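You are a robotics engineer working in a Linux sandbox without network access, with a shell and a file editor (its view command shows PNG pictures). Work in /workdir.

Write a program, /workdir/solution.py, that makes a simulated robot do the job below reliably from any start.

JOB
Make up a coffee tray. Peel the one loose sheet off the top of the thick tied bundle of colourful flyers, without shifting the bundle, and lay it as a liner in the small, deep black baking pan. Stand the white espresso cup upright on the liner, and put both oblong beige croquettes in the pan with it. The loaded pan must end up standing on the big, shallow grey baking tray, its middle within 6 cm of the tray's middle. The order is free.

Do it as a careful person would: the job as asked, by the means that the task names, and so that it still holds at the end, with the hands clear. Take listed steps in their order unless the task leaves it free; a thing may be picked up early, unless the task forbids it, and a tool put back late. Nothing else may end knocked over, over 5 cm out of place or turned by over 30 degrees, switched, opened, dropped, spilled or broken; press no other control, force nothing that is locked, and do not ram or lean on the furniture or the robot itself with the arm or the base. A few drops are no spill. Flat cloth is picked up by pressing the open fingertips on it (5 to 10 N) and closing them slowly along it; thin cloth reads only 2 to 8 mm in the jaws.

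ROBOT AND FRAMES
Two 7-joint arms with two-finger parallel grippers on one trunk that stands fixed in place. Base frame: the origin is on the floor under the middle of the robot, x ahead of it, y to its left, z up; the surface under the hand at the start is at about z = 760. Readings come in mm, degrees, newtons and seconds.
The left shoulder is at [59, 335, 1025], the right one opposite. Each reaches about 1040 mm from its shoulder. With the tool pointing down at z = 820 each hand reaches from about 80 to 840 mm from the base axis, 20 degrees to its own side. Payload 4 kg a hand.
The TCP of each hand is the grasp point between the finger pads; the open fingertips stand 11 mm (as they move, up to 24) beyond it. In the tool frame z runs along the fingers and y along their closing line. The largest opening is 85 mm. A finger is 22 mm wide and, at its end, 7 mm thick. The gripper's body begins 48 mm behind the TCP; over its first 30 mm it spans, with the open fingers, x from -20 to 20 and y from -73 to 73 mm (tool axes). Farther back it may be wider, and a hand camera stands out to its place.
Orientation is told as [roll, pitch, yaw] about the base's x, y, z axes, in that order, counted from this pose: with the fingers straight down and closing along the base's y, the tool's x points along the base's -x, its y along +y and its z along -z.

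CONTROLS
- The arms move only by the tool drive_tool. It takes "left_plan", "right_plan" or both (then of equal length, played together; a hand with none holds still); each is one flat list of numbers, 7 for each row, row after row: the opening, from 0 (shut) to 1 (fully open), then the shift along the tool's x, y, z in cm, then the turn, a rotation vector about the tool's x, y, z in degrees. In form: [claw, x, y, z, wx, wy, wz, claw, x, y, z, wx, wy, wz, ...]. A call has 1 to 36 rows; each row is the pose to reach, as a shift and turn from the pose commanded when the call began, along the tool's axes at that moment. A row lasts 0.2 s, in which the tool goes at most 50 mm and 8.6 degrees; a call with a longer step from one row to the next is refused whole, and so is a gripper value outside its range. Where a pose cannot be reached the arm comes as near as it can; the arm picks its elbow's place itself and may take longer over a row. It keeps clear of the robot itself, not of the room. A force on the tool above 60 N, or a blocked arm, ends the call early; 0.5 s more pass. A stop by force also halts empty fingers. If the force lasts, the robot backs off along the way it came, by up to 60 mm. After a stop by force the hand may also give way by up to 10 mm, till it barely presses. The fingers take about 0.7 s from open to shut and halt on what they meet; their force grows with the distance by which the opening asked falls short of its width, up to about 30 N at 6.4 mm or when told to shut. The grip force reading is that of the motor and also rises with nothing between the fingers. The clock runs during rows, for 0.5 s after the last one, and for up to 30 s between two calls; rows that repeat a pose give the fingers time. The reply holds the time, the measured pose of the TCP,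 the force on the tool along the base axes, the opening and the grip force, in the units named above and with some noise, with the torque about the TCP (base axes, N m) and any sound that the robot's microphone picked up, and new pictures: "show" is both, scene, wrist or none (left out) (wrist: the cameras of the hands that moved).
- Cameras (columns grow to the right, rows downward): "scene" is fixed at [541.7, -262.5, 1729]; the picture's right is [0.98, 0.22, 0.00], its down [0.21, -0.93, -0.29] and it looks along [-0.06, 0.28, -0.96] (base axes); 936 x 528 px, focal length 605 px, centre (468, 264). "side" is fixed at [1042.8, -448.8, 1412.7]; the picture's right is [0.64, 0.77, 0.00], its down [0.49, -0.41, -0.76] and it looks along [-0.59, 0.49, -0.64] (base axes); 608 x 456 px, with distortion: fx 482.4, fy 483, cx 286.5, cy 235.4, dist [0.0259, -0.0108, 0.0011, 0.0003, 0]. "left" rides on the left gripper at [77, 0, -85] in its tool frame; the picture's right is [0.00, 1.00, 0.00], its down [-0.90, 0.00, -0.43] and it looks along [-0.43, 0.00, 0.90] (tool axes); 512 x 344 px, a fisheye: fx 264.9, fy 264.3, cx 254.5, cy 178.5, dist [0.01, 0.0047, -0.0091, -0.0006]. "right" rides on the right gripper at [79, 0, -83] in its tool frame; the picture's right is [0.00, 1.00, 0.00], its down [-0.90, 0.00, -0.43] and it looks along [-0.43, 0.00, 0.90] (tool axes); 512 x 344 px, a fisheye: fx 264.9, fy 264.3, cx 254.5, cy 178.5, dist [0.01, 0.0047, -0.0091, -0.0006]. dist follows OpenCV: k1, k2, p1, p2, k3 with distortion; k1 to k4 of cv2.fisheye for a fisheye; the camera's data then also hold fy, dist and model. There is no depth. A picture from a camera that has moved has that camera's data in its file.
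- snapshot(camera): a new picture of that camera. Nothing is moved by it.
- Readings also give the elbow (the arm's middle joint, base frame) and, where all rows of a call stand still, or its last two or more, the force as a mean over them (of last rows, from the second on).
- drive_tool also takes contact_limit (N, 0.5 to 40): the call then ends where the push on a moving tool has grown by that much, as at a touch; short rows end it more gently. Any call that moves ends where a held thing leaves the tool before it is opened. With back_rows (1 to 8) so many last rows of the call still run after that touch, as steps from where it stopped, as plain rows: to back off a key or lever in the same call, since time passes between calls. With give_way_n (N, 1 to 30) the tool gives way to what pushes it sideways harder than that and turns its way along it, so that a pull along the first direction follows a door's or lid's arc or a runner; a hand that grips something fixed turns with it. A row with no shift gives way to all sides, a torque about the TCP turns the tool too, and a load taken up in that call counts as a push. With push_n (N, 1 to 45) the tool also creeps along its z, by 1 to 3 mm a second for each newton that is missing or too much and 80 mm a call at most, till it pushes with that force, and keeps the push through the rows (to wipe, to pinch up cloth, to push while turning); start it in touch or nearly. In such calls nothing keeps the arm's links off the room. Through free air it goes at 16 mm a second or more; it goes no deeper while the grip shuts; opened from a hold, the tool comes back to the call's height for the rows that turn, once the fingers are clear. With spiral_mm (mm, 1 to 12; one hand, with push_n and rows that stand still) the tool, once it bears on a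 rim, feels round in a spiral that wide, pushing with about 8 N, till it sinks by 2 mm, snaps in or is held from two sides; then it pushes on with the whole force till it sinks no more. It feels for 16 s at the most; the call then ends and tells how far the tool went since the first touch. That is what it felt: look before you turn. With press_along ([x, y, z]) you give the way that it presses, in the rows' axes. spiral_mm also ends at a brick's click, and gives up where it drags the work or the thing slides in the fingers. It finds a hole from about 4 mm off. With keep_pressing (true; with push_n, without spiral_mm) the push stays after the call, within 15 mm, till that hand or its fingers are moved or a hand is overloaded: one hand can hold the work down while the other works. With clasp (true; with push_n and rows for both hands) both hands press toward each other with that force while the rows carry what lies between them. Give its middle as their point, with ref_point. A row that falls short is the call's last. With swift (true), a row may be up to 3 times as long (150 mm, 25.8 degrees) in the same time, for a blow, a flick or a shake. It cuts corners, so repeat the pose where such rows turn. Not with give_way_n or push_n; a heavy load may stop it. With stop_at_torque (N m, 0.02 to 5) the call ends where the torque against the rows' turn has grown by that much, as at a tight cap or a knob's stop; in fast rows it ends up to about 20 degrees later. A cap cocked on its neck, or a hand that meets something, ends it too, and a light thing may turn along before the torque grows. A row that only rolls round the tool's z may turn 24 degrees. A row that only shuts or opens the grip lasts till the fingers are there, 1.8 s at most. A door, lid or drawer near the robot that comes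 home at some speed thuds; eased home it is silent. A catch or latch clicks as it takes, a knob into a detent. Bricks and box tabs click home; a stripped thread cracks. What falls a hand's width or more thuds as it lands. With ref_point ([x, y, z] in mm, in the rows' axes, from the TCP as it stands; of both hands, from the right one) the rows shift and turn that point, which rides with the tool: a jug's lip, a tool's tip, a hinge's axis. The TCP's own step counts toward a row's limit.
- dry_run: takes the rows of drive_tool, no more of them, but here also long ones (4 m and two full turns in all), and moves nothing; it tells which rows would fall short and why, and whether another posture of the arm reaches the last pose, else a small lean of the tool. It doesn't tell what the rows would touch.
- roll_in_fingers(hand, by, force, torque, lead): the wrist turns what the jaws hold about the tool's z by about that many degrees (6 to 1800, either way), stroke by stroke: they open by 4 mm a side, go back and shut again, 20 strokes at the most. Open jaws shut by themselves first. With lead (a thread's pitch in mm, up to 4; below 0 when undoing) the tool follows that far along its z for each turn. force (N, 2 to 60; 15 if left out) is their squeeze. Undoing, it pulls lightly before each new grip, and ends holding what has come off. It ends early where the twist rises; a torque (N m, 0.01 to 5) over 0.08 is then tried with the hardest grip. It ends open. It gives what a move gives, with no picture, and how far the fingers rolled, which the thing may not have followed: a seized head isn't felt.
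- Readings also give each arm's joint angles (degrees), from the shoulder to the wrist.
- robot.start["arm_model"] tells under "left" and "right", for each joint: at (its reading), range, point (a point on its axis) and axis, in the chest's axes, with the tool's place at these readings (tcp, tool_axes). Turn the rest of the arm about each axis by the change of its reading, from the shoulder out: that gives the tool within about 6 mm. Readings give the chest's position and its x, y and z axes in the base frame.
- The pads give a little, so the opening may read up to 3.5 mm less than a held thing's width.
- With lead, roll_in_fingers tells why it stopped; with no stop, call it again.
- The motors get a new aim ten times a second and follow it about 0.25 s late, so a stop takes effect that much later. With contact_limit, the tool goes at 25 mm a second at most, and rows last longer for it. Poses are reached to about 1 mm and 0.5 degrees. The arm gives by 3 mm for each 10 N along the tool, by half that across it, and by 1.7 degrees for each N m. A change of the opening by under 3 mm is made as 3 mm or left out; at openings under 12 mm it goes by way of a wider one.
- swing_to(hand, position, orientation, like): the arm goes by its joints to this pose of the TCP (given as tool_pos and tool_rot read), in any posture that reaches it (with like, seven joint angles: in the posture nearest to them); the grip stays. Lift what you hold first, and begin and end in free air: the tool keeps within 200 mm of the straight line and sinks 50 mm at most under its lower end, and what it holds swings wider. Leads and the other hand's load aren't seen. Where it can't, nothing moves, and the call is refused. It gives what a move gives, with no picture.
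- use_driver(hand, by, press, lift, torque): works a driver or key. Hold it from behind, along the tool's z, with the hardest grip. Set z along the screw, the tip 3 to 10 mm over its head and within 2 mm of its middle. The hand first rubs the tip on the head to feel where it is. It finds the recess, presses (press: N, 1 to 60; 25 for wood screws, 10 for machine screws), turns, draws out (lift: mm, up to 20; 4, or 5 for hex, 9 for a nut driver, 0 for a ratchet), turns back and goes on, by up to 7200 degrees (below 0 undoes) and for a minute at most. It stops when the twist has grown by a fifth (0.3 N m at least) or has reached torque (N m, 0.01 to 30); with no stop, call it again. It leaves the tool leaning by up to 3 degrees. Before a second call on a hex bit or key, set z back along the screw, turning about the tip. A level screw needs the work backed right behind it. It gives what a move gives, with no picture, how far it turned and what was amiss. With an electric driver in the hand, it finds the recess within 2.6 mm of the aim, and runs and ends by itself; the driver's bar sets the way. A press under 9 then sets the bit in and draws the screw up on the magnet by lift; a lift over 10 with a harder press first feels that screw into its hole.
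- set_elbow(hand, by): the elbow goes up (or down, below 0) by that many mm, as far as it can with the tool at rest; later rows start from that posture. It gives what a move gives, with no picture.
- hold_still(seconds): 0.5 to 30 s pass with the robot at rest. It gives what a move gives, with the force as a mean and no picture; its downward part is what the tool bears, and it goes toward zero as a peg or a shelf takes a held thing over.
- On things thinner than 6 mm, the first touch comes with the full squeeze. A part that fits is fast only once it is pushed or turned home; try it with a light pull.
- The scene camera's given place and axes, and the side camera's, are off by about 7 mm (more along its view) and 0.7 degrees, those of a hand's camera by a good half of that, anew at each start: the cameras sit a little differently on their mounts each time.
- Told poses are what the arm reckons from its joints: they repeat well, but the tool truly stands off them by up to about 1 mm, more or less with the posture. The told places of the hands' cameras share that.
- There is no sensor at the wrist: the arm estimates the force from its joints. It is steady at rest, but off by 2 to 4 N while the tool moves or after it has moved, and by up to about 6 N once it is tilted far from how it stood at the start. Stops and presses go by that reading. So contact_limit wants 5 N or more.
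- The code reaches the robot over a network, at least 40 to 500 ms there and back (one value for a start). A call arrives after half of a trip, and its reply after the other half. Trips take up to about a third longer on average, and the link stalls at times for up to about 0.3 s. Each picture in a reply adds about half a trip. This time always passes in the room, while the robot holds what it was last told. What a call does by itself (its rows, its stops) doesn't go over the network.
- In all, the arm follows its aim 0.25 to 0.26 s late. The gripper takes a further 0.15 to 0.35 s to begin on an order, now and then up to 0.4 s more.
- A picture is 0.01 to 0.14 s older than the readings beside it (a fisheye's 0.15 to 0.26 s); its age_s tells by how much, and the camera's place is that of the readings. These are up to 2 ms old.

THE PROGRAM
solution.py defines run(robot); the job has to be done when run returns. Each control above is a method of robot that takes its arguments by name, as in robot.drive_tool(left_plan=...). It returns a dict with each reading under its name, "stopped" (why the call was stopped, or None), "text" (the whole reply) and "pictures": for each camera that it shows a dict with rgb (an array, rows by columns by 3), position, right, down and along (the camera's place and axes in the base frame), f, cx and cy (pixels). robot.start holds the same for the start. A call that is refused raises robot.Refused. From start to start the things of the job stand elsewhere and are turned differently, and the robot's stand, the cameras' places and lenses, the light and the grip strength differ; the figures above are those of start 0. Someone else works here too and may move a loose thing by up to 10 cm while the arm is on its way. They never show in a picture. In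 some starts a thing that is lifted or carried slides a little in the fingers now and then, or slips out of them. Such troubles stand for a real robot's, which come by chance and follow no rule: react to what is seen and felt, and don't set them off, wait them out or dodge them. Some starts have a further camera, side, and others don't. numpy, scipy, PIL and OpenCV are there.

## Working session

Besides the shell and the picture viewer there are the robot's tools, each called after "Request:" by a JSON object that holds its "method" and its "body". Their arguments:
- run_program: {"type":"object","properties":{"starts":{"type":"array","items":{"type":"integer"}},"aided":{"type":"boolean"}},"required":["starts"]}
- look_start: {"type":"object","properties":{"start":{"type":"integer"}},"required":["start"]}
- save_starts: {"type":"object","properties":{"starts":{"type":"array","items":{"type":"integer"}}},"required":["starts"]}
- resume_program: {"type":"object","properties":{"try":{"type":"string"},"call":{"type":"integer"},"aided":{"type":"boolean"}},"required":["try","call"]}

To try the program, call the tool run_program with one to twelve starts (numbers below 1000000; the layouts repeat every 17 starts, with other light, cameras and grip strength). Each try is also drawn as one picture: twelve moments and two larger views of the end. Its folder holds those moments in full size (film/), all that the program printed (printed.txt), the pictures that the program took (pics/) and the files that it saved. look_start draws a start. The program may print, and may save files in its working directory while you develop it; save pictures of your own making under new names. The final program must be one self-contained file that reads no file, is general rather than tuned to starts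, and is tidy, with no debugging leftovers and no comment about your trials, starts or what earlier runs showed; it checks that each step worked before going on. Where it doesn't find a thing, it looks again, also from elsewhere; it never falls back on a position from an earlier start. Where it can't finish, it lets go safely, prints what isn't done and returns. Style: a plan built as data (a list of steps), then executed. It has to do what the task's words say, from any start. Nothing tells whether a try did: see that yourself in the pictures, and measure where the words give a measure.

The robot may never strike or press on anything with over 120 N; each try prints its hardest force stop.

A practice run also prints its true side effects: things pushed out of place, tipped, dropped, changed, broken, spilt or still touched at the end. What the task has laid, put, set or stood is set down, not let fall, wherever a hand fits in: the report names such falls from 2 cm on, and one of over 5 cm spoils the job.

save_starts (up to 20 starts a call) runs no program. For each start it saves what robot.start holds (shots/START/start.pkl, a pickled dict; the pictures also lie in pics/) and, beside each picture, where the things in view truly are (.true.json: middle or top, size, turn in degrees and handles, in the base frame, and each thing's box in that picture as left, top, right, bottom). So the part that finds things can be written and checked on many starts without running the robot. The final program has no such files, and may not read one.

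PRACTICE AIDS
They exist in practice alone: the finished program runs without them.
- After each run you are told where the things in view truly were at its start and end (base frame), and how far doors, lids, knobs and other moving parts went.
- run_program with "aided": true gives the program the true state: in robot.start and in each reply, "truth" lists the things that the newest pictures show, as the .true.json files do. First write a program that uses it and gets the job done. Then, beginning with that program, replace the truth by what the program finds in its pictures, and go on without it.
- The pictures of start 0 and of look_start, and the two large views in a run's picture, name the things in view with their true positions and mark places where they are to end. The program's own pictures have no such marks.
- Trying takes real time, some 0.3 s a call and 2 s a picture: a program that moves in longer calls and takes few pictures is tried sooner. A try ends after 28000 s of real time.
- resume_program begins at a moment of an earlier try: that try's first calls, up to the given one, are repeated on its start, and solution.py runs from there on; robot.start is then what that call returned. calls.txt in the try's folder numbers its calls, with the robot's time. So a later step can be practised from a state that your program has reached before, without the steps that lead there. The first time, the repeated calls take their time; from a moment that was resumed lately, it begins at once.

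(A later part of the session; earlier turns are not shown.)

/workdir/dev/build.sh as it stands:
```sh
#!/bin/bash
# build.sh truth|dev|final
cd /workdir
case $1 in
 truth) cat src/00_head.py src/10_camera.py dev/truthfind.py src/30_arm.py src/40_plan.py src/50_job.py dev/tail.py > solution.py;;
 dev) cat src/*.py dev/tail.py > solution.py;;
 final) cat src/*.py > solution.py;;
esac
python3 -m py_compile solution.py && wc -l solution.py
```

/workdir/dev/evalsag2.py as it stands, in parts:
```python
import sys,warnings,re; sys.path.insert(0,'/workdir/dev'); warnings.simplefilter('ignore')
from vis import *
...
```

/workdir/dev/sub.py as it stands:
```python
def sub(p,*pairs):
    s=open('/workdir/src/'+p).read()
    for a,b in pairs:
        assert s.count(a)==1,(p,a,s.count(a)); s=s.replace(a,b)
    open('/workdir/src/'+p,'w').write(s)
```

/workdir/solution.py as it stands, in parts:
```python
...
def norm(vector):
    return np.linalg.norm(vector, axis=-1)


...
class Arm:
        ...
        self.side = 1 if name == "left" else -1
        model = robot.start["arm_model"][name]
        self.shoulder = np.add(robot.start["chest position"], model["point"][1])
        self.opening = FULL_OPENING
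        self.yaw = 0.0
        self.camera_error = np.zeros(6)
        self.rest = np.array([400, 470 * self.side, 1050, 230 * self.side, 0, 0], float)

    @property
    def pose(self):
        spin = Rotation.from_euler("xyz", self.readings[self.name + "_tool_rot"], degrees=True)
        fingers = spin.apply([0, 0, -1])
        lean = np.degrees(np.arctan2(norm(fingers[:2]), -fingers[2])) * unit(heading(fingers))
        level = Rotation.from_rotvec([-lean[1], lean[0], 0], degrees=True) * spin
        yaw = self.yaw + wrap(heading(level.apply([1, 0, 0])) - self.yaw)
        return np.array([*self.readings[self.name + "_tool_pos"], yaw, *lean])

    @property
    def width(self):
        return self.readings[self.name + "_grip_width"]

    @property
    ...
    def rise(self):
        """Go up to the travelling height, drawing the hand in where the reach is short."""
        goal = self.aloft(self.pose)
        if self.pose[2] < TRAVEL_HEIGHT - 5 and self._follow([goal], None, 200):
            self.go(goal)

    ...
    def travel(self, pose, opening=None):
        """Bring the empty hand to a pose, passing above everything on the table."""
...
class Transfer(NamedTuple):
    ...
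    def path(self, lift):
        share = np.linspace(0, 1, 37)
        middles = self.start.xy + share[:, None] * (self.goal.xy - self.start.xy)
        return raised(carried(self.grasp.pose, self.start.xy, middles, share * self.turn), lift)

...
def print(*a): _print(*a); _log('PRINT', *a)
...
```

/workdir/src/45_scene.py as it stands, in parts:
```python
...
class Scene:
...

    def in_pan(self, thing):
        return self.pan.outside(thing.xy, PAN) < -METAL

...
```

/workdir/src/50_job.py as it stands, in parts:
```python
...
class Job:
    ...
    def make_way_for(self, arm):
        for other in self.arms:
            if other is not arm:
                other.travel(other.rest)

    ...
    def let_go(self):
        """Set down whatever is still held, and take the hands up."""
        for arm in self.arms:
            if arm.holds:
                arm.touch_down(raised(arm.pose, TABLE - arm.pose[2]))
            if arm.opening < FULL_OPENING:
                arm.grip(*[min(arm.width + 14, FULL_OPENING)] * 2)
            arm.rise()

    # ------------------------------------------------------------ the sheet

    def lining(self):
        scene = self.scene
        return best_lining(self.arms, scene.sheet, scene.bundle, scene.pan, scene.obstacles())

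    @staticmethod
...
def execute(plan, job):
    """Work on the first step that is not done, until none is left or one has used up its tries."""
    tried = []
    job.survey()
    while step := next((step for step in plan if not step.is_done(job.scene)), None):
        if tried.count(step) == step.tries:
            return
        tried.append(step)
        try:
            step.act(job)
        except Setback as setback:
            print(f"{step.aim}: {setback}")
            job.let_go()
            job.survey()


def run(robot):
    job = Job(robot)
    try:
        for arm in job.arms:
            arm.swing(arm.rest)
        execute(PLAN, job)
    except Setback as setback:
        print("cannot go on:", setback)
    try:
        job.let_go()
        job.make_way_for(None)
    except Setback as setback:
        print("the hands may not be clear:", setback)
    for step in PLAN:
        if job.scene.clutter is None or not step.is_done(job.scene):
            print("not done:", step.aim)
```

View /workdir/runs/035_start141/film.png

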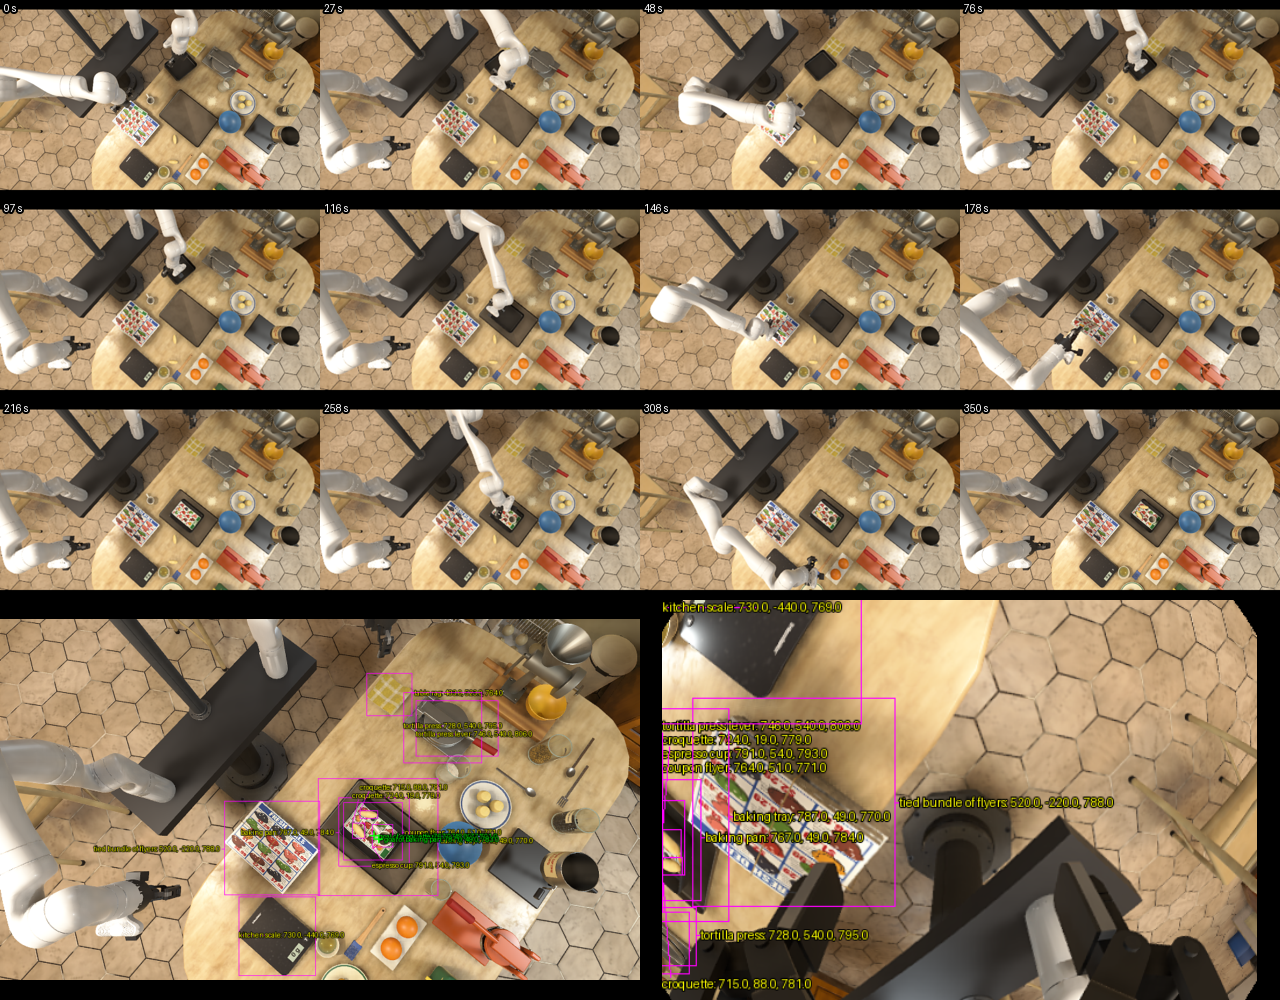

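```bash
cd /workdir; python3 - <<'E'
import sys,glob; sys.path.insert(0,'/workdir/dev')
from sub import sub
sub('50_job.py',('''            arm.rise()

''','''            arm.rise()

    def withdraw(self):
        self.let_go()
        for arm in self.arms:
            arm.travel(arm.rest)

'''),('''        job.let_go()
        job.make_way_for(None)
''','''        job.withdraw()
'''),('''job.scene.clutter is None or not step.is_done(job.scene)''','''not (job.scene.is_known and step.is_done(job.scene))'''))
sub('45_scene.py',('''    def in_pan(self, thing):
''','''    @property
    def is_known(self):
        return self.clutter is not None

    def in_pan(self, thing):
'''))
E
dev/build.sh final; awk 'length>120{print FILENAME":"FNR": "length}' solution.py; grep -n -i -E "open\(|pickle|truth|DEV|debug|start [0-9]|trial|import " solution.py; tail -52 solution.py; md5sum solution.py; cp solution.py dev/final_036.py
```

```text
1417 solution.py
12:from dataclasses import dataclass, replace
13:from functools import cached_property
14:from itertools import combinations, filterfalse, product
15:from typing import Callable, NamedTuple
17:import cv2
18:import numpy as np
19:from scipy import ndimage
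20:from scipy.spatial.transform import Rotation
        scene.croquettes = [transfer.goal if other is croquette else other for other in scene.croquettes]
        scene.croquette_spots.append(transfer.goal.xy)
        self.inspect(transfer.grasp.arm)


class Step(NamedTuple):
    aim: str
    act: Callable
    is_done: Callable
    tries: int = 5


PLAN = [
    Step("put the pan on the tray", Job.put_pan_on_tray, Scene.pan_is_on_tray),
    Step("lay the loose sheet in the pan", Job.lay_liner, Scene.liner_is_in_pan),
    Step("stand the cup on the liner", Job.stand_cup, Scene.cup_is_on_liner),
    Step("put the first croquette in the pan", Job.put_croquette, Scene.one_croquette_is_in_pan),
    Step("put the second croquette in the pan", Job.put_croquette, Scene.both_croquettes_are_in_pan),
]


def execute(plan, job):
    """Work on the first step that is not done, until none is left or one has used up its tries."""
    tried = []
    job.survey()
    while step := next((step for step in plan if not step.is_done(job.scene)), None):
        if tried.count(step) == step.tries:
            return
        tried.append(step)
        try:
            step.act(job)
        except Setback as setback:
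            print(f"{step.aim}: {setback}")
            job.let_go()
            job.survey()


def run(robot):
    job = Job(robot)
    try:
        for arm in job.arms:
            arm.swing(arm.rest)
        execute(PLAN, job)
    except Setback as setback:
        print("cannot go on:", setback)
    try:
        job.withdraw()
    except Setback as setback:
        print("the hands may not be clear:", setback)
    for step in PLAN:
        if not (job.scene.is_known and step.is_done(job.scene)):
            print("not done:", step.aim)
11d74f440f1a3b85a1804603560d869e  solution.py
```

Request:
{"method": "run_program", "body": {"starts": [151,152,153,154,155,156,157,158,159,160,161,162]}}

```text
start 151: the program ran to its end; ended at 294 s after 141 calls; force stops 0; side effects: none; picture: runs/036_start151/film.png
truly, at the start (base frame, mm): coupon flyer middle [400.0, -170.0, 816.0], its own corners [[356.0, -275.0, 816.0], [465.0, -264.0, 816.0], [444.0, -65.0, 816.0], [335.0, -76.0, 816.0]], 100% lying open; baking pan middle [531.0, 364.0, 780.0], turned 17.0 degrees; espresso cup middle [385.0, 80.0, 785.0], turned -114.0 degrees; croquette middle [755.0, -196.0, 771.0], turned 170.0 degrees; croquette middle [644.0, -85.0, 773.0], turned 179.0 degrees; baking tray middle [687.0, 99.0, 770.0], turned 0.0 degrees; tied bundle of flyers middle [420.0, -170.0, 788.0], turned 0.0 degrees; table rag middle [383.0, 573.0, 764.0], its own corners [[320.0, 636.0, 761.0], [319.0, 629.0, 762.0], [323.0, 630.0, 764.0], [331.0, 634.0, 765.0]], 29% lying open; tortilla press lever middle [646.0, 590.0, 806.0], turned to -0.0 degrees (shut 0.0, open 105.0); kitchen scale tare button middle [716.0, -335.0, 779.0], slid to -0.0 (shut 0.0, open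 2.0); tortilla press middle [628.0, 590.0, 795.0], turned 90.0 degrees; flour canister middle [750.0, 450.0, 815.0], turned 90.0 degrees; kitchen scale middle [630.0, -390.0, 769.0], turned 90.0 degrees; oil dish middle [780.0, -300.0, 778.0], turned -90.0 degrees; pastry brush middle [865.0, -190.0, 766.0], turned -90.0 degrees
truly, at the end (base frame, mm): coupon flyer middle [664.0, 103.0, 771.0], its own corners [[570.0, 158.0, 790.0], [569.0, 48.0, 789.0], [763.0, 47.0, 768.0], [763.0, 157.0, 768.0]], 96% lying open; baking pan middle [666.0, 100.0, 784.0], turned 90.0 degrees; espresso cup middle [697.0, 87.0, 793.0], turned -120.0 degrees; croquette middle [625.0, 69.0, 779.0], turned 162.0 degrees; croquette middle [624.0, 131.0, 781.0], turned -164.0 degrees; baking tray middle [687.0, 99.0, 770.0], turned 0.0 degrees; table rag middle [383.0, 573.0, 764.0], its own corners [[320.0, 636.0, 761.0], [319.0, 629.0, 762.0], [323.0, 630.0, 764.0], [331.0, 634.0, 765.0]], 29% lying open; tortilla press lever middle [646.0, 590.0, 806.0], turned to -0.0 degrees (shut 0.0, open 105.0); kitchen scale middle [630.0, -390.0, 769.0], turned 90.0 degrees; tortilla press middle [628.0, 590.0, 795.0], turned 90.0 degrees; tied bundle of flyers middle [420.0, -170.0, 788.0], turned 0.0 degrees; flour canister middle [750.0, 450.0, 815.0], turned 90.0 degrees; kitchen scale tare button middle [716.0, -335.0, 779.0], slid to -0.0 (shut 0.0, open 2.0)
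truly, parts that move: tortilla press lever turns from 0 (shut) to 105 (open) degrees: -0 at the start, -0 to -0 on the way, -0 at the end; kitchen scale tare button slides from 0 (shut) to 2 (open) mm: -0 at the start, -0 to -0 on the way, -0 at the end; citrus press lever turns from 0 (shut) to 105 (open) degrees: -0 at the start, -0 to -0 on the way, -0 at the end

start 152: the program ran to its end; ended at 332 s after 141 calls; force stops 0; side effects: none; picture: runs/036_start152/film.png
truly, at the start (base frame, mm): coupon flyer middle [450.0, -270.0, 816.0], its own corners [[406.0, -375.0, 816.0], [515.0, -364.0, 816.0], [494.0, -165.0, 816.0], [385.0, -176.0, 816.0]], 100% lying open; baking pan middle [460.0, 190.0, 780.0], turned 0.0 degrees; espresso cup middle [457.0, 7.0, 785.0], turned -173.0 degrees; croquette middle [507.0, -436.0, 771.0], turned -19.0 degrees; croquette middle [756.0, -235.0, 773.0], turned -71.0 degrees; baking tray middle [707.0, 40.0, 770.0], turned -94.0 degrees; tied bundle of flyers middle [470.0, -270.0, 788.0], turned 0.0 degrees; kitchen scale middle [680.0, -490.0, 769.0], turned 90.0 degrees; kitchen scale tare button middle [766.0, -435.0, 779.0], slid to -0.0 (shut 0.0, open 2.0); oil dish middle [830.0, -400.0, 778.0], turned -90.0 degrees
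truly, at the end (base frame, mm): coupon flyer middle [697.0, 42.0, 771.0], its own corners [[606.0, 105.0, 788.0], [599.0, -5.0, 791.0], [792.0, -20.0, 768.0], [799.0, 90.0, 768.0]], 100% lying open; baking pan middle [699.0, 41.0, 784.0], turned 86.0 degrees; espresso cup middle [719.0, 35.0, 793.0], turned -170.0 degrees; croquette middle [662.0, 73.0, 779.0], turned -36.0 degrees; croquette middle [645.0, 3.0, 781.0], turned -17.0 degrees; baking tray middle [707.0, 40.0, 770.0], turned -94.0 degrees; table rag middle [433.0, 473.0, 764.0], its own corners [[370.0, 536.0, 761.0], [369.0, 529.0, 762.0], [373.0, 530.0, 764.0], [381.0, 534.0, 765.0]], 29% lying open; tied bundle of flyers middle [470.0, -270.0, 788.0], turned 0.0 degrees; tortilla press lever middle [696.0, 490.0, 806.0], turned to -0.0 degrees (shut 0.0, open 105.0); tortilla press middle [678.0, 490.0, 795.0], turned 90.0 degrees; kitchen scale middle [680.0, -490.0, 769.0], turned 90.0 degrees
truly, parts that move: kitchen scale tare button slides from 0 (shut) to 2 (open) mm: -0 at the start, -0 to -0 on the way, -0 at the end; tortilla press lever turns from 0 (shut) to 105 (open) degrees: -0 at the start, -0 to -0 on the way, -0 at the end; citrus press lever turns from 0 (shut) to 105 (open) degrees: -0 at the start, -0 to -0 on the way, -0 at the end

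start 153: the program ran to its end; ended at 300 s after 155 calls; force stops 0; side effects: none; picture: runs/036_start153/film.png
truly, at the start (base frame, mm): coupon flyer middle [450.0, -270.0, 816.0], its own corners [[406.0, -375.0, 816.0], [515.0, -364.0, 816.0], [494.0, -165.0, 816.0], [385.0, -176.0, 816.0]], 100% lying open; baking pan middle [428.0, 153.0, 780.0], turned -92.0 degrees; espresso cup middle [484.0, -81.0, 785.0], turned -168.0 degrees; croquette middle [722.0, -239.0, 771.0], turned 177.0 degrees; croquette middle [752.0, -171.0, 773.0], turned -9.0 degrees; baking tray middle [719.0, 87.0, 770.0], turned -97.0 degrees; tied bundle of flyers middle [470.0, -270.0, 788.0], turned 0.0 degrees; table rag middle [433.0, 473.0, 764.0], its own corners [[370.0, 536.0, 761.0], [369.0, 529.0, 762.0], [373.0, 529.0, 764.0], [381.0, 534.0, 765.0]], 29% lying open
truly, at the end (base frame, mm): coupon flyer middle [708.0, 88.0, 771.0], its own corners [[621.0, 155.0, 787.0], [608.0, 46.0, 790.0], [800.0, 20.0, 768.0], [813.0, 129.0, 768.0]], 100% lying open; baking pan middle [710.0, 87.0, 784.0], turned -97.0 degrees; espresso cup middle [731.0, 82.0, 793.0], turned 172.0 degrees; croquette middle [675.0, 130.0, 779.0], turned 171.0 degrees; croquette middle [666.0, 55.0, 781.0], turned 8.0 degrees; baking tray middle [719.0, 87.0, 770.0], turned -97.0 degrees; table rag middle [433.0, 473.0, 764.0], its own corners [[370.0, 536.0, 761.0], [369.0, 529.0, 762.0], [373.0, 529.0, 764.0], [381.0, 534.0, 765.0]], 29% lying open; tied bundle of flyers middle [470.0, -270.0, 788.0], turned 0.0 degrees; tortilla press lever middle [696.0, 490.0, 806.0], turned to -0.0 degrees (shut 0.0, open 105.0); tortilla press middle [678.0, 490.0, 795.0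], turned 90.0 degrees; kitchen scale middle [680.0, -490.0, 769.0], turned 90.0 degrees
truly, parts that move: tortilla press lever turns from 0 (shut) to 105 (open) degrees: -0 at the start, -0 to -0 on the way, -0 at the end; kitchen scale tare button slides from 0 (shut) to 2 (open) mm: -0 at the start, -0 to -0 on the way, -0 at the end; citrus press lever turns from 0 (shut) to 105 (open) degrees: -0 at the start, -0 to -0 on the way, -0 at the end

start 154: the program ran to its end; ended at 356 s after 162 calls; force stops 0; side effects: none; picture: runs/036_start154/film.png
truly, at the start (base frame, mm): coupon flyer middle [450.0, -220.0, 816.0], its own corners [[406.0, -325.0, 816.0], [515.0, -314.0, 816.0], [494.0, -115.0, 816.0], [385.0, -126.0, 816.0]], 100% lying open; baking pan middle [444.0, 181.0, 780.0], turned -175.0 degrees; espresso cup middle [460.0, -29.0, 785.0], turned 171.0 degrees; croquette middle [662.0, -226.0, 771.0], turned 119.0 degrees; croquette middle [743.0, -150.0, 773.0], turned 5.0 degrees; baking tray middle [737.0, 49.0, 770.0], turned 0.0 degrees; tied bundle of flyers middle [470.0, -220.0, 788.0], turned 0.0 degrees; kitchen scale middle [680.0, -440.0, 769.0], turned 90.0 degrees; kitchen scale tare button middle [766.0, -385.0, 779.0], slid to -0.0 (shut 0.0, open 2.0); oil dish middle [830.0, -350.0, 778.0], turned -90.0 degrees; table rag middle [433.0, 523.0, 764.0], its own corners [[370.0, 586.0, 761.0], [369.0, 579.0, 762.0], [373.0, 579.0, 764.0], [381.0, 584.0, 765.0]], 29% lying open; flour canister middle [800.0, 400.0, 815.0], turned 90.0 degrees
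truly, at the end (base frame, mm): coupon flyer middle [715.0, 51.0, 771.0], its own corners [[621.0, 105.0, 792.0], [620.0, -5.0, 791.0], [814.0, -4.0, 768.0], [814.0, 106.0, 768.0]], 100% lying open; baking pan middle [717.0, 49.0, 784.0], turned -90.0 degrees; espresso cup middle [740.0, 52.0, 793.0], turned 165.0 degrees; croquette middle [677.0, 19.0, 779.0], turned 102.0 degrees; croquette middle [671.0, 89.0, 781.0], turned 15.0 degrees; baking tray middle [737.0, 49.0, 770.0], turned 0.0 degrees; table rag middle [433.0, 523.0, 764.0], its own corners [[370.0, 586.0, 761.0], [369.0, 579.0, 762.0], [373.0, 579.0, 764.0], [381.0, 584.0, 765.0]], 29% lying open; tied bundle of flyers middle [470.0, -220.0, 788.0], turned 0.0 degrees; tortilla press lever middle [696.0, 540.0, 806.0], turned to -0.0 degrees (shut 0.0, open 105.0); kitchen scale middle [680.0, -440.0, 769.0], turned 90.0 degrees; tortilla press middle [678.0, 540.0, 795.0], turned 90.0 degrees
truly, parts that move: kitchen scale tare button slides from 0 (shut) to 2 (open) mm: -0 at the start, -0 to -0 on the way, -0 at the end; tortilla press lever turns from 0 (shut) to 105 (open) degrees: -0 at the start, -0 to -0 on the way, -0 at the end; citrus press lever turns from 0 (shut) to 105 (open) degrees: -0 at the start, -0 to -0 on the way, -0 at the end

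start 155: the program ran to its end; ended at 289 s after 141 calls; force stops 0; side effects: none; picture: runs/036_start155/film.png
truly, at the start (base frame, mm): coupon flyer middle [500.0, -220.0, 816.0], its own corners [[456.0, -325.0, 816.0], [565.0, -314.0, 816.0], [544.0, -115.0, 816.0], [435.0, -126.0, 816.0]], 100% lying open; baking pan middle [486.0, 315.0, 780.0], turned -162.0 degrees; espresso cup middle [540.0, 96.0, 785.0], turned 68.0 degrees; croquette middle [716.0, -293.0, 771.0], turned -144.0 degrees; croquette middle [810.0, -117.0, 773.0], turned 18.0 degrees; baking tray middle [787.0, 49.0, 770.0], turned 0.0 degrees; tied bundle of flyers middle [520.0, -220.0, 788.0], turned 0.0 degrees; table rag middle [483.0, 523.0, 764.0], its own corners [[420.0, 586.0, 761.0], [419.0, 579.0, 762.0], [423.0, 579.0, 764.0], [431.0, 584.0, 765.0]], 29% lying open; kitchen scale middle [730.0, -440.0, 769.0], turned 90.0 degrees; kitchen scale tare button middle [816.0, -385.0, 779.0], slid to -0.0 (shut 0.0, open 2.0); tortilla press lever middle [746.0, 540.0, 806.0], turned to -0.0 degrees (shut 0.0, open 105.0)
truly, at the end (base frame, mm): coupon flyer middle [760.0, 44.0, 771.0], its own corners [[666.0, 100.0, 788.0], [666.0, -10.0, 793.0], [859.0, -11.0, 768.0], [859.0, 99.0, 768.0]], 100% lying open; baking pan middle [762.0, 47.0, 784.0], turned 90.0 degrees; espresso cup middle [787.0, 56.0, 793.0], turned 150.0 degrees; croquette middle [711.0, 89.0, 779.0], turned -152.0 degrees; croquette middle [732.0, 20.0, 781.0], turned 61.0 degrees; baking tray middle [787.0, 49.0, 770.0], turned 0.0 degrees; table rag middle [483.0, 523.0, 764.0], its own corners [[420.0, 586.0, 761.0], [419.0, 579.0, 762.0], [423.0, 579.0, 764.0],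 [431.0, 584.0, 765.0]], 29% lying open; tied bundle of flyers middle [520.0, -220.0, 788.0], turned 0.0 degrees; tortilla press middle [728.0, 540.0, 795.0], turned 90.0 degrees; tortilla press lever middle [746.0, 540.0, 806.0], turned to -0.0 degrees (shut 0.0, open 105.0); kitchen scale middle [730.0, -440.0, 769.0], turned 90.0 degrees
truly, parts that move: kitchen scale tare button slides from 0 (shut) to 2 (open) mm: -0 at the start, -0 to -0 on the way, -0 at the end; tortilla press lever turns from 0 (shut) to 105 (open) degrees: -0 at the start, -0 to -0 on the way, -0 at the end; citrus press lever turns from 0 (shut) to 105 (open) degrees: -0 at the start, -0 to -0 on the way, -0 at the end

start 156: the program ran to its end; ended at 335 s after 143 calls; force stops 0; side effects: none; picture: runs/036_start156/film.png
truly, at the start (base frame, mm): coupon flyer middle [450.0, -270.0, 816.0], its own corners [[406.0, -375.0, 816.0], [515.0, -364.0, 816.0], [494.0, -165.0, 816.0], [385.0, -176.0, 816.0]], 100% lying open; baking pan middle [474.0, 270.0, 780.0], turned 100.0 degrees; espresso cup middle [461.0, 77.0, 785.0], turned -112.0 degrees; croquette middle [660.0, -350.0, 771.0], turned -2.0 degrees; croquette middle [713.0, -213.0, 773.0], turned 134.0 degrees; baking tray middle [737.0, -1.0, 770.0], turned 0.0 degrees; tied bundle of flyers middle [470.0, -270.0, 788.0], turned 0.0 degrees; table rag middle [433.0, 473.0, 764.0], its own corners [[370.0, 536.0, 761.0], [369.0, 529.0, 762.0], [373.0, 529.0, 764.0], [381.0, 534.0, 765.0]], 29% lying open; tortilla press lever middle [696.0, 490.0, 806.0], turned to -0.0 degrees (shut 0.0, open 105.0); tortilla press middle [678.0, 490.0, 795.0], turned 90.0 degrees; flour canister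 middle [800.0, 350.0, 815.0], turned 90.0 degrees
truly, at the end (base frame, mm): coupon flyer middle [713.0, -3.0, 771.0], its own corners [[813.0, -58.0, 768.0], [812.0, 52.0, 768.0], [619.0, 51.0, 791.0], [620.0, -59.0, 788.0]], 100% lying open; baking pan middle [717.0, -2.0, 784.0], turned -90.0 degrees; espresso cup middle [738.0, -8.0, 793.0], turned -163.0 degrees; croquette middle [677.0, 27.0, 779.0], turned -19.0 degrees; croquette middle [668.0, -47.0, 780.0], turned 179.0 degrees; baking tray middle [737.0, -1.0, 770.0], turned 0.0 degrees; table rag middle [433.0, 473.0, 764.0], its own corners [[370.0, 536.0, 761.0], [369.0, 529.0, 762.0], [373.0, 529.0, 764.0], [381.0, 534.0, 765.0]], 29% lying open; tied bundle of flyers middle [470.0, -270.0, 788.0], turned 0.0 degrees; tortilla press lever middle [696.0, 490.0, 806.0], turned to -0.0 degrees (shut 0.0, open 105.0); tortilla press middle [678.0, 490.0, 795.0], turned 90.0 degrees; kitchen scale middle [680.0, -490.0, 769.0], turned 90.0 degrees
truly, parts that move: tortilla press lever turns from 0 (shut) to 105 (open) degrees: -0 at the start, -0 to -0 on the way, -0 at the end; kitchen scale tare button slides from 0 (shut) to 2 (open) mm: -0 at the start, -0 to -0 on the way, -0 at the end; citrus press lever turns from 0 (shut) to 105 (open) degrees: -0 at the start, -0 to -0 on the way, -0 at the end

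start 157: the program ran to its end; ended at 322 s after 139 calls; force stops 0; side effects: none; picture: runs/036_start157/film.png
truly, at the start (base frame, mm): coupon flyer middle [500.0, -270.0, 816.0], its own corners [[456.0, -375.0, 816.0], [565.0, -364.0, 816.0], [544.0, -165.0, 816.0], [435.0, -176.0, 816.0]], 100% lying open; baking pan middle [494.0, 258.0, 780.0], turned 9.0 degrees; espresso cup middle [500.0, -45.0, 785.0], turned 63.0 degrees; croquette middle [571.0, -437.0, 771.0], turned -157.0 degrees; croquette middle [743.0, -188.0, 773.0], turned 152.0 degrees; baking tray middle [787.0, 0.0, 770.0], turned 0.0 degrees; table rag middle [483.0, 473.0, 764.0], its own corners [[420.0, 536.0, 761.0], [419.0, 529.0, 762.0], [423.0, 530.0, 764.0], [431.0, 534.0, 765.0]], 29% lying open; tied bundle of flyers middle [520.0, -270.0, 788.0], turned 0.0 degrees; tortilla press lever middle [746.0, 490.0, 806.0], turned to -0.0 degrees (shut 0.0, open 105.0); tortilla press middle [728.0, 490.0, 795.0], turned 90.0 degrees; flour canister middle [850.0, 350.0, 815.0], turned 90.0 degrees
truly, at the end (base frame, mm): coupon flyer middle [764.0, -1.0, 771.0], its own corners [[670.0, 54.0, 792.0], [670.0, -56.0, 792.0], [864.0, -55.0, 768.0], [863.0, 55.0, 768.0]], 100% lying open; baking pan middle [767.0, -1.0, 784.0], turned -90.0 degrees; espresso cup middle [814.0, 16.0, 793.0], turned 61.0 degrees; croquette middle [736.0, -32.0, 779.0], turned -122.0 degrees; croquette middle [720.0, 29.0, 781.0], turned -149.0 degrees; baking tray middle [787.0, 0.0, 770.0], turned 0.0 degrees; table rag middle [483.0, 473.0, 764.0], its own corners [[420.0, 536.0, 761.0], [419.0, 529.0, 762.0], [423.0, 530.0, 764.0], [431.0, 534.0, 765.0]], 29%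 lying open; tied bundle of flyers middle [520.0, -270.0, 788.0], turned 0.0 degrees; tortilla press middle [728.0, 490.0, 795.0], turned 90.0 degrees; tortilla press lever middle [746.0, 490.0, 806.0], turned to -0.0 degrees (shut 0.0, open 105.0); kitchen scale middle [730.0, -490.0, 769.0], turned 90.0 degrees
truly, parts that move: tortilla press lever turns from 0 (shut) to 105 (open) degrees: -0 at the start, -0 to -0 on the way, -0 at the end; kitchen scale tare button slides from 0 (shut) to 2 (open) mm: -0 at the start, -0 to -0 on the way, -0 at the end; citrus press lever turns from 0 (shut) to 105 (open) degrees: -0 at the start, -0 to -0 on the way, -0 at the end

start 158: the program ran to its end; ended at 283 s after 140 calls; force stops 0; side effects: none; picture: runs/036_start158/film.png
truly, at the start (base frame, mm): coupon flyer middle [500.0, -220.0, 816.0], its own corners [[456.0, -325.0, 816.0], [565.0, -314.0, 816.0], [544.0, -115.0, 816.0], [435.0, -126.0, 816.0]], 100% lying open; baking pan middle [498.0, 321.0, 780.0], turned -11.0 degrees; espresso cup middle [481.0, -26.0, 785.0], turned 161.0 degrees; croquette middle [806.0, -134.0, 771.0], turned -46.0 degrees; croquette middle [893.0, -261.0, 773.0], turned -141.0 degrees; baking tray middle [787.0, 50.0, 770.0], turned 0.0 degrees; tied bundle of flyers middle [520.0, -220.0, 788.0], turned 0.0 degrees; table rag middle [483.0, 523.0, 764.0], its own corners [[420.0, 586.0, 761.0], [419.0, 579.0, 762.0], [423.0, 580.0, 764.0], [431.0, 584.0, 765.0]], 29% lying open; flour canister middle [850.0, 400.0, 815.0], turned 90.0 degrees; tortilla press lever middle [746.0, 540.0, 806.0], turned to -0.0 degrees (shut 0.0, open 105.0); tortilla press middle [728.0, 540.0, 795.0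], turned 90.0 degrees
truly, at the end (base frame, mm): coupon flyer middle [764.0, 48.0, 771.0], its own corners [[670.0, 103.0, 792.0], [670.0, -7.0, 790.0], [863.0, -6.0, 768.0], [863.0, 104.0, 768.0]], 100% lying open; baking pan middle [767.0, 49.0, 784.0], turned -90.0 degrees; espresso cup middle [787.0, 54.0, 793.0], turned 164.0 degrees; croquette middle [727.0, 18.0, 779.0], turned -17.0 degrees; croquette middle [716.0, 88.0, 781.0], turned -133.0 degrees; baking tray middle [787.0, 50.0, 770.0], turned 0.0 degrees; table rag middle [483.0, 523.0, 764.0], its own corners [[420.0, 586.0, 761.0], [419.0, 579.0, 762.0], [423.0, 580.0, 764.0], [431.0, 584.0, 765.0]], 29% lying open; tied bundle of flyers middle [520.0, -220.0, 788.0], turned 0.0 degrees; tortilla press middle [728.0, 540.0, 795.0], turned 90.0 degrees; tortilla press lever middle [746.0, 540.0, 806.0], turned to -0.0 degrees (shut 0.0, open 105.0); kitchen scale middle [730.0, -440.0, 769.0], turned 90.0 degrees
truly, parts that move: tortilla press lever turns from 0 (shut) to 105 (open) degrees: -0 at the start, -0 to -0 on the way, -0 at the end; kitchen scale tare button slides from 0 (shut) to 2 (open) mm: -0 at the start, -0 to -0 on the way, -0 at the end; citrus press lever turns from 0 (shut) to 105 (open) degrees: -0 at the start, -0 to -0 on the way, -0 at the end

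start 159: the program ran to its end; ended at 373 s after 156 calls; force stops 0; side effects: none; picture: runs/036_start159/film.png
truly, at the start (base frame, mm): coupon flyer middle [500.0, -220.0, 816.0], its own corners [[456.0, -325.0, 816.0], [565.0, -314.0, 816.0], [544.0, -115.0, 816.0], [435.0, -126.0, 816.0]], 100% lying open; baking pan middle [533.0, 311.0, 780.0], turned 0.0 degrees; espresso cup middle [520.0, 120.0, 785.0], turned 138.0 degrees; croquette middle [699.0, -148.0, 771.0], turned 86.0 degrees; croquette middle [790.0, -135.0, 773.0], turned -174.0 degrees; baking tray middle [787.0, 49.0, 770.0], turned 0.0 degrees; tied bundle of flyers middle [520.0, -220.0, 788.0], turned 0.0 degrees; table rag middle [483.0, 523.0, 764.0], its own corners [[420.0, 586.0, 761.0], [419.0, 579.0, 762.0], [423.0, 579.0, 764.0], [431.0, 584.0, 765.0]], 29% lying open
truly, at the end (base frame, mm): coupon flyer middle [765.0, 47.0, 771.0], its own corners [[671.0, 104.0, 788.0], [670.0, -6.0, 790.0], [864.0, -9.0, 768.0], [865.0, 101.0, 768.0]], 100% lying open; baking pan middle [767.0, 47.0, 784.0], turned -91.0 degrees; espresso cup middle [791.0, 54.0, 793.0], turned 150.0 degrees; croquette middle [728.0, 18.0, 779.0], turned -29.0 degrees; croquette middle [719.0, 86.0, 781.0], turned -151.0 degrees; baking tray middle [787.0, 49.0, 770.0], turned 0.0 degrees; table rag middle [483.0, 523.0, 764.0], its own corners [[420.0, 586.0, 761.0], [419.0, 579.0, 762.0], [423.0, 579.0, 764.0], [431.0, 584.0, 765.0]], 29% lying open; tied bundle of flyers middle [520.0, -220.0, 788.0], turned 0.0 degrees; tortilla press middle [728.0, 540.0, 795.0], turned 90.0 degrees; tortilla press lever middle [746.0, 540.0, 806.0], turned to -0.0 degrees (shut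 0.0, open 105.0); kitchen scale middle [730.0, -440.0, 769.0], turned 90.0 degrees
truly, parts that move: tortilla press lever turns from 0 (shut) to 105 (open) degrees: -0 at the start, -0 to -0 on the way, -0 at the end; kitchen scale tare button slides from 0 (shut) to 2 (open) mm: -0 at the start, -0 to -0 on the way, -0 at the end; citrus press lever turns from 0 (shut) to 105 (open) degrees: -0 at the start, -0 to -0 on the way, -0 at the end

start 160: the program ran to its end; ended at 329 s after 155 calls; force stops 0; side effects: none; picture: runs/036_start160/film.png
truly, at the start (base frame, mm): coupon flyer middle [450.0, -220.0, 816.0], its own corners [[406.0, -325.0, 816.0], [515.0, -314.0, 816.0], [494.0, -115.0, 816.0], [385.0, -126.0, 816.0]], 100% lying open; baking pan middle [563.0, 282.0, 780.0], turned -91.0 degrees; espresso cup middle [446.0, 12.0, 785.0], turned -29.0 degrees; croquette middle [680.0, -177.0, 771.0], turned 139.0 degrees; croquette middle [746.0, -151.0, 773.0], turned 83.0 degrees; baking tray middle [737.0, 49.0, 770.0], turned 0.0 degrees; tied bundle of flyers middle [470.0, -220.0, 788.0], turned 0.0 degrees; table rag middle [433.0, 523.0, 764.0], its own corners [[370.0, 586.0, 761.0], [369.0, 579.0, 762.0], [373.0, 579.0, 764.0], [381.0, 584.0, 765.0]], 29% lying open; tortilla press lever middle [696.0, 540.0, 806.0], turned to -0.0 degrees (shut 0.0, open 105.0); tortilla press middle [678.0, 540.0, 795.0], turned 90.0 degrees; kitchen scale middle [680.0, -440.0, 769.0], turned 90.0 degrees; flour canister middle [800.0, 400.0, 815.0], turned 90.0 degrees; kitchen scale tare button middle [766.0, -385.0, 779.0], slid to -0.0 (shut 0.0, open 2.0); oil dish middle [830.0, -350.0, 778.0], turned -90.0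 degrees
truly, at the end (base frame, mm): coupon flyer middle [714.0, 43.0, 771.0], its own corners [[619.0, 97.0, 790.0], [620.0, -13.0, 790.0], [813.0, -11.0, 768.0], [812.0, 99.0, 768.0]], 100% lying open; baking pan middle [716.0, 47.0, 784.0], turned -90.0 degrees; espresso cup middle [763.0, 28.0, 793.0], turned -66.0 degrees; croquette middle [673.0, 17.0, 779.0], turned 149.0 degrees; croquette middle [676.0, 76.0, 781.0], turned 33.0 degrees; baking tray middle [737.0, 49.0, 770.0], turned 0.0 degrees; table rag middle [433.0, 523.0, 764.0], its own corners [[370.0, 586.0, 761.0], [369.0, 579.0, 762.0], [373.0, 579.0, 764.0], [381.0, 584.0, 765.0]], 29% lying open; tied bundle of flyers middle [470.0, -220.0, 788.0], turned 0.0 degrees; tortilla press lever middle [696.0, 540.0, 806.0], turned to -0.0 degrees (shut 0.0, open 105.0); tortilla press middle [678.0, 540.0, 795.0], turned 90.0 degrees; kitchen scale middle [680.0, -440.0, 769.0], turned 90.0 degrees
truly, parts that move: tortilla press lever turns from 0 (shut) to 105 (open) degrees: -0 at the start, -0 to -0 on the way, -0 at the end; kitchen scale tare button slides from 0 (shut) to 2 (open) mm: -0 at the start, -0 to -0 on the way, -0 at the end; citrus press lever turns from 0 (shut) to 105 (open) degrees: -0 at the start, -0 to -0 on the way, -0 at the end

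start 161: the program ran to its end; ended at 283 s after 141 calls; force stops 0; side effects: none; picture: runs/036_start161/film.png
truly, at the start (base frame, mm): coupon flyer middle [450.0, -220.0, 816.0], its own corners [[406.0, -325.0, 816.0], [515.0, -314.0, 816.0], [494.0, -115.0, 816.0], [385.0, -126.0, 816.0]], 100% lying open; baking pan middle [431.0, 208.0, 780.0], turned 91.0 degrees; espresso cup middle [494.0, -3.0, 785.0], turned 175.0 degrees; croquette middle [772.0, -228.0, 771.0], turned 66.0 degrees; croquette middle [703.0, -139.0, 773.0], turned -43.0 degrees; baking tray middle [737.0, 50.0, 770.0], turned 0.0 degrees; tied bundle of flyers middle [470.0, -220.0, 788.0], turned 0.0 degrees; table rag middle [433.0, 523.0, 764.0], its own corners [[370.0, 586.0, 761.0], [369.0, 579.0, 762.0], [373.0, 580.0, 764.0], [381.0, 584.0, 765.0]], 29% lying open; flour canister middle [800.0, 400.0, 815.0], turned 90.0 degrees; tortilla press lever middle [696.0, 540.0, 806.0], turned to -0.0 degrees (shut 0.0, open 105.0)
truly, at the end (base frame, mm): coupon flyer middle [713.0, 48.0, 770.0], its own corners [[619.0, 103.0, 788.0], [618.0, -7.0, 787.0], [812.0, -7.0, 768.0], [813.0, 103.0, 768.0]], 100% lying open; baking pan middle [715.0, 48.0, 784.0], turned 90.0 degrees; espresso cup middle [737.0, 54.0, 793.0], turned 149.0 degrees; croquette middle [666.0, 87.0, 779.0], turned 13.0 degrees; croquette middle [670.0, 4.0, 780.0], turned -42.0 degrees; baking tray middle [737.0, 50.0, 770.0], turned 0.0 degrees; table rag middle [433.0, 523.0, 764.0], its own corners [[370.0, 586.0, 761.0], [369.0, 579.0, 762.0], [373.0, 580.0, 764.0], [381.0, 584.0, 765.0]], 29% lying open; tied bundle of flyers middle [470.0, -220.0, 788.0], turned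 0.0 degrees; tortilla press lever middle [696.0, 540.0, 806.0], turned to -0.0 degrees (shut 0.0, open 105.0); tortilla press middle [678.0, 540.0, 795.0], turned 90.0 degrees; kitchen scale middle [680.0, -440.0, 769.0], turned 90.0 degrees
truly, parts that move: tortilla press lever turns from 0 (shut) to 105 (open) degrees: -0 at the start, -0 to -0 on the way, -0 at the end; kitchen scale tare button slides from 0 (shut) to 2 (open) mm: -0 at the start, -0 to -0 on the way, -0 at the end; citrus press lever turns from 0 (shut) to 105 (open) degrees: -0 at the start, -0 to -0 on the way, -0 at the end

start 162: the program ran to its end; ended at 343 s after 157 calls; force stops 0; side effects: none; picture: runs/036_start162/film.png
truly, at the start (base frame, mm): coupon flyer middle [450.0, -220.0, 816.0], its own corners [[406.0, -325.0, 816.0], [515.0, -314.0, 816.0], [494.0, -115.0, 816.0], [385.0, -126.0, 816.0]], 100% lying open; baking pan middle [460.0, 240.0, 780.0], turned 0.0 degrees; espresso cup middle [460.0, 70.0, 785.0], turned 88.0 degrees; croquette middle [703.0, -306.0, 771.0], turned -52.0 degrees; croquette middle [764.0, -148.0, 773.0], turned -116.0 degrees; baking tray middle [707.0, 106.0, 770.0], turned 87.0 degrees; tied bundle of flyers middle [470.0, -220.0, 788.0], turned 0.0 degrees; kitchen scale middle [680.0, -440.0, 769.0], turned 90.0 degrees; kitchen scale tare button middle [766.0, -385.0, 779.0], slid to -0.0 (shut 0.0, open 2.0); oil dish middle [830.0, -350.0, 778.0], turned -90.0 degrees
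truly, at the end (base frame, mm): coupon flyer middle [693.0, 109.0, 771.0], its own corners [[601.0, 169.0, 787.0], [596.0, 59.0, 790.0], [790.0, 50.0, 768.0], [794.0, 160.0, 768.0]], 100% lying open; baking pan middle [695.0, 106.0, 784.0], turned 88.0 degrees; espresso cup middle [721.0, 119.0, 793.0], turned 133.0 degrees; croquette middle [655.0, 77.0, 779.0], turned -32.0 degrees; croquette middle [645.0, 147.0, 781.0], turned -135.0 degrees; baking tray middle [707.0, 106.0, 770.0], turned 87.0 degrees; table rag middle [433.0, 523.0, 764.0], its own corners [[370.0, 586.0, 761.0], [369.0, 579.0, 762.0], [373.0, 580.0, 764.0], [381.0, 584.0, 765.0]], 29% lying open; tied bundle of flyers middle [470.0, -220.0, 788.0], turned 0.0 degrees; tortilla press lever middle [696.0, 540.0, 806.0], turned to -0.0 degrees (shut 0.0, open 105.0); tortilla press middle [678.0, 540.0, 795.0], turned 90.0 degrees; kitchen scale middle [680.0, -440.0, 769.0], turned 90.0 degrees
truly, parts that move: kitchen scale tare button slides from 0 (shut) to 2 (open) mm: -0 at the start, -0 to -0 on the way, -0 at the end; tortilla press lever turns from 0 (shut) to 105 (open) degrees: -0 at the start, -0 to -0 on the way, -0 at the end; citrus press lever turns from 0 (shut) to 105 (open) degrees: -0 at the start, -0 to -0 on the way, -0 at the end
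```

```bash
cd /workdir; cat runs/036*/printed.txt | head; ls runs/036_start154/pics | tr '\n' ' '; echo; head -5 runs/036_start154/calls.txt | cut -c1-200; for d in runs/036*; do echo $(basename $d) $(ls $d/pics/*.png | wc -l) pics, stops: $(grep -c -i "left the tool" $d/calls.txt); done; python3 - <<'E'
import glob,cv2,numpy as np
ims=[]
for d in sorted(glob.glob('/workdir/runs/036*')):
    f=sorted(glob.glob(d+'/pics/*.png'))[-1]; im=cv2.imread(f)[:300,56:456].copy()
    cv2.putText(im,d[-3:],(4,18),0,0.6,(0,255,0),2); ims.append(im)
cv2.imwrite('/workdir/dev/s.jpg',np.vstack([np.hstack(ims[k:k+4]) for k in (0,4,8)]),[cv2.IMWRITE_JPEG_QUALITY,92])
E
```

```text
000_left.json 000_left.png 000_right.json 000_right.png 000_scene.json 000_scene.png 000_side.json 000_side.png 007_left.json 007_left.png 011_left.json 011_left.png 015_left.json 015_left.png 020_right.json 020_right.png 024_right.json 024_right.png 028_right.json 028_right.png 033_left.json 033_left.png 037_left.json 037_left.png 040_left.json 040_left.png 046_right.json 046_right.png 050_right.json 050_right.png 053_right.json 053_right.png 060_left.json 060_left.png 063_left.json 063_left.png 076_left.json 076_left.png 079_left.json 079_left.png 084_right.json 084_right.png 094_right.json 094_right.png 106_right.json 106_right.png 114_right.json 114_right.png 118_right.json 118_right.png 125_left.json 125_left.png 128_left.json 128_left.png 134_left.json 134_left.png 143_left.json 143_left.png 146_left.json 146_left.png 152_right.json 152_right.png 155_right.json 155_right.png 166_right.json 166_right.png 169_right.json 169_right.png 174_right.json 174_right.png 177_right.json 177_right.png 188_right.json 188_right.png 191_right.json 191_right.png 
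1 9.5 s swing_to
2 18.8 s swing_to
3 21.6 s drive_tool
4 22.5 s drive_tool
5 22.7 s snapshot
036_start151 32 pics, stops: 0
036_start152 32 pics, stops: 0
036_start153 36 pics, stops: 0
036_start154 38 pics, stops: 0
036_start155 32 pics, stops: 0
036_start156 32 pics, stops: 0
036_start157 32 pics, stops: 0
036_start158 32 pics, stops: 0
036_start159 36 pics, stops: 0
036_start160 36 pics, stops: 0
036_start161 32 pics, stops: 0
036_start162 36 pics, stops: 0
```

View /workdir/dev/s.jpg

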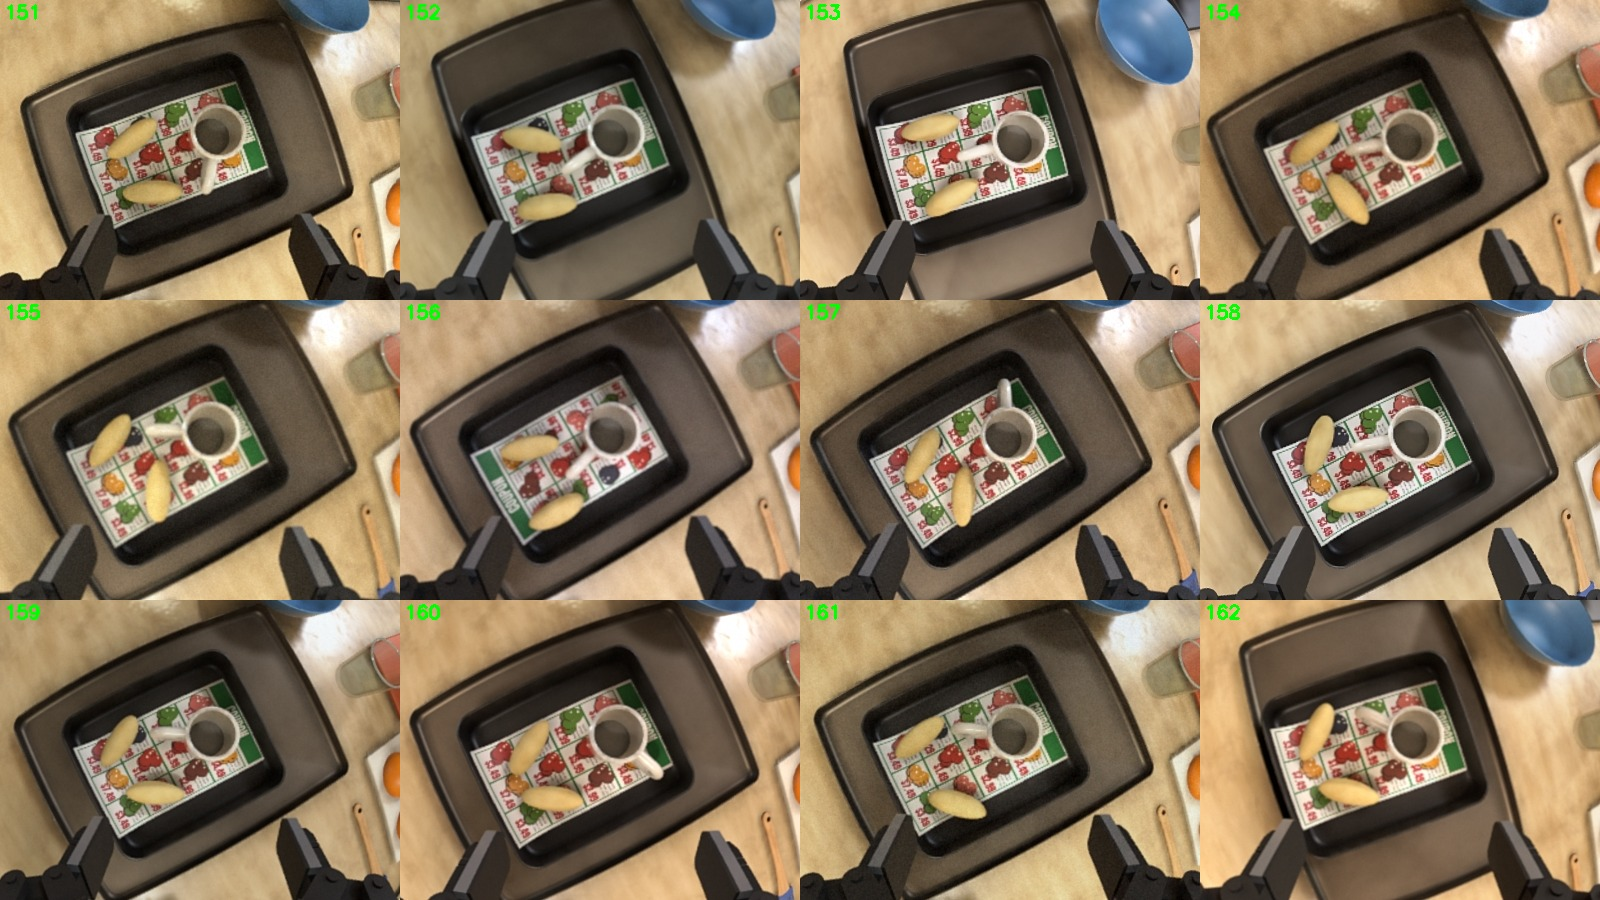

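```bash
cd /workdir; python3 - <<'E'
import glob,cv2,json,numpy as np
ims=[]
for d in sorted(glob.glob('/workdir/runs/036*')):
    fs=sorted(glob.glob(d+'/pics/*.png'))
    calls=[l.split() for l in open(d+'/calls.txt')]
    f=fs[-11]; im=cv2.imread(f)[110:344,116:396].copy()
    cv2.putText(im,d[-3:],(4,18),0,0.6,(0,255,0),2); ims.append(im)
cv2.imwrite('/workdir/dev/s.jpg',np.vstack([np.hstack(ims[k:k+4]) for k in (0,4,8)]),[cv2.IMWRITE_JPEG_QUALITY,90])
pan=[(666,100),(699,41),(710,87),(717,49),(762,47),(717,-2),(767,-1),(767,49),(767,47),(716,47),(715,48),(695,106)]
tray=[(687,99),(707,40),(719,87),(737,49),(787,49),(737,-1),(787,0),(787,50),(787,49),(737,49),(737,50),(707,106)]
print(np.linalg.norm(np.subtract(pan,tray),axis=1).round())
E
md5sum solution.py runs/036_start162/solution.py; wc -c runs/036*/printed.txt | tail -1
```

```text
[21.  8.  9. 20. 25. 20. 20. 20. 20. 21. 22. 12.]
11d74f440f1a3b85a1804603560d869e  solution.py
11d74f440f1a3b85a1804603560d869e  runs/036_start162/solution.py
0 total
```

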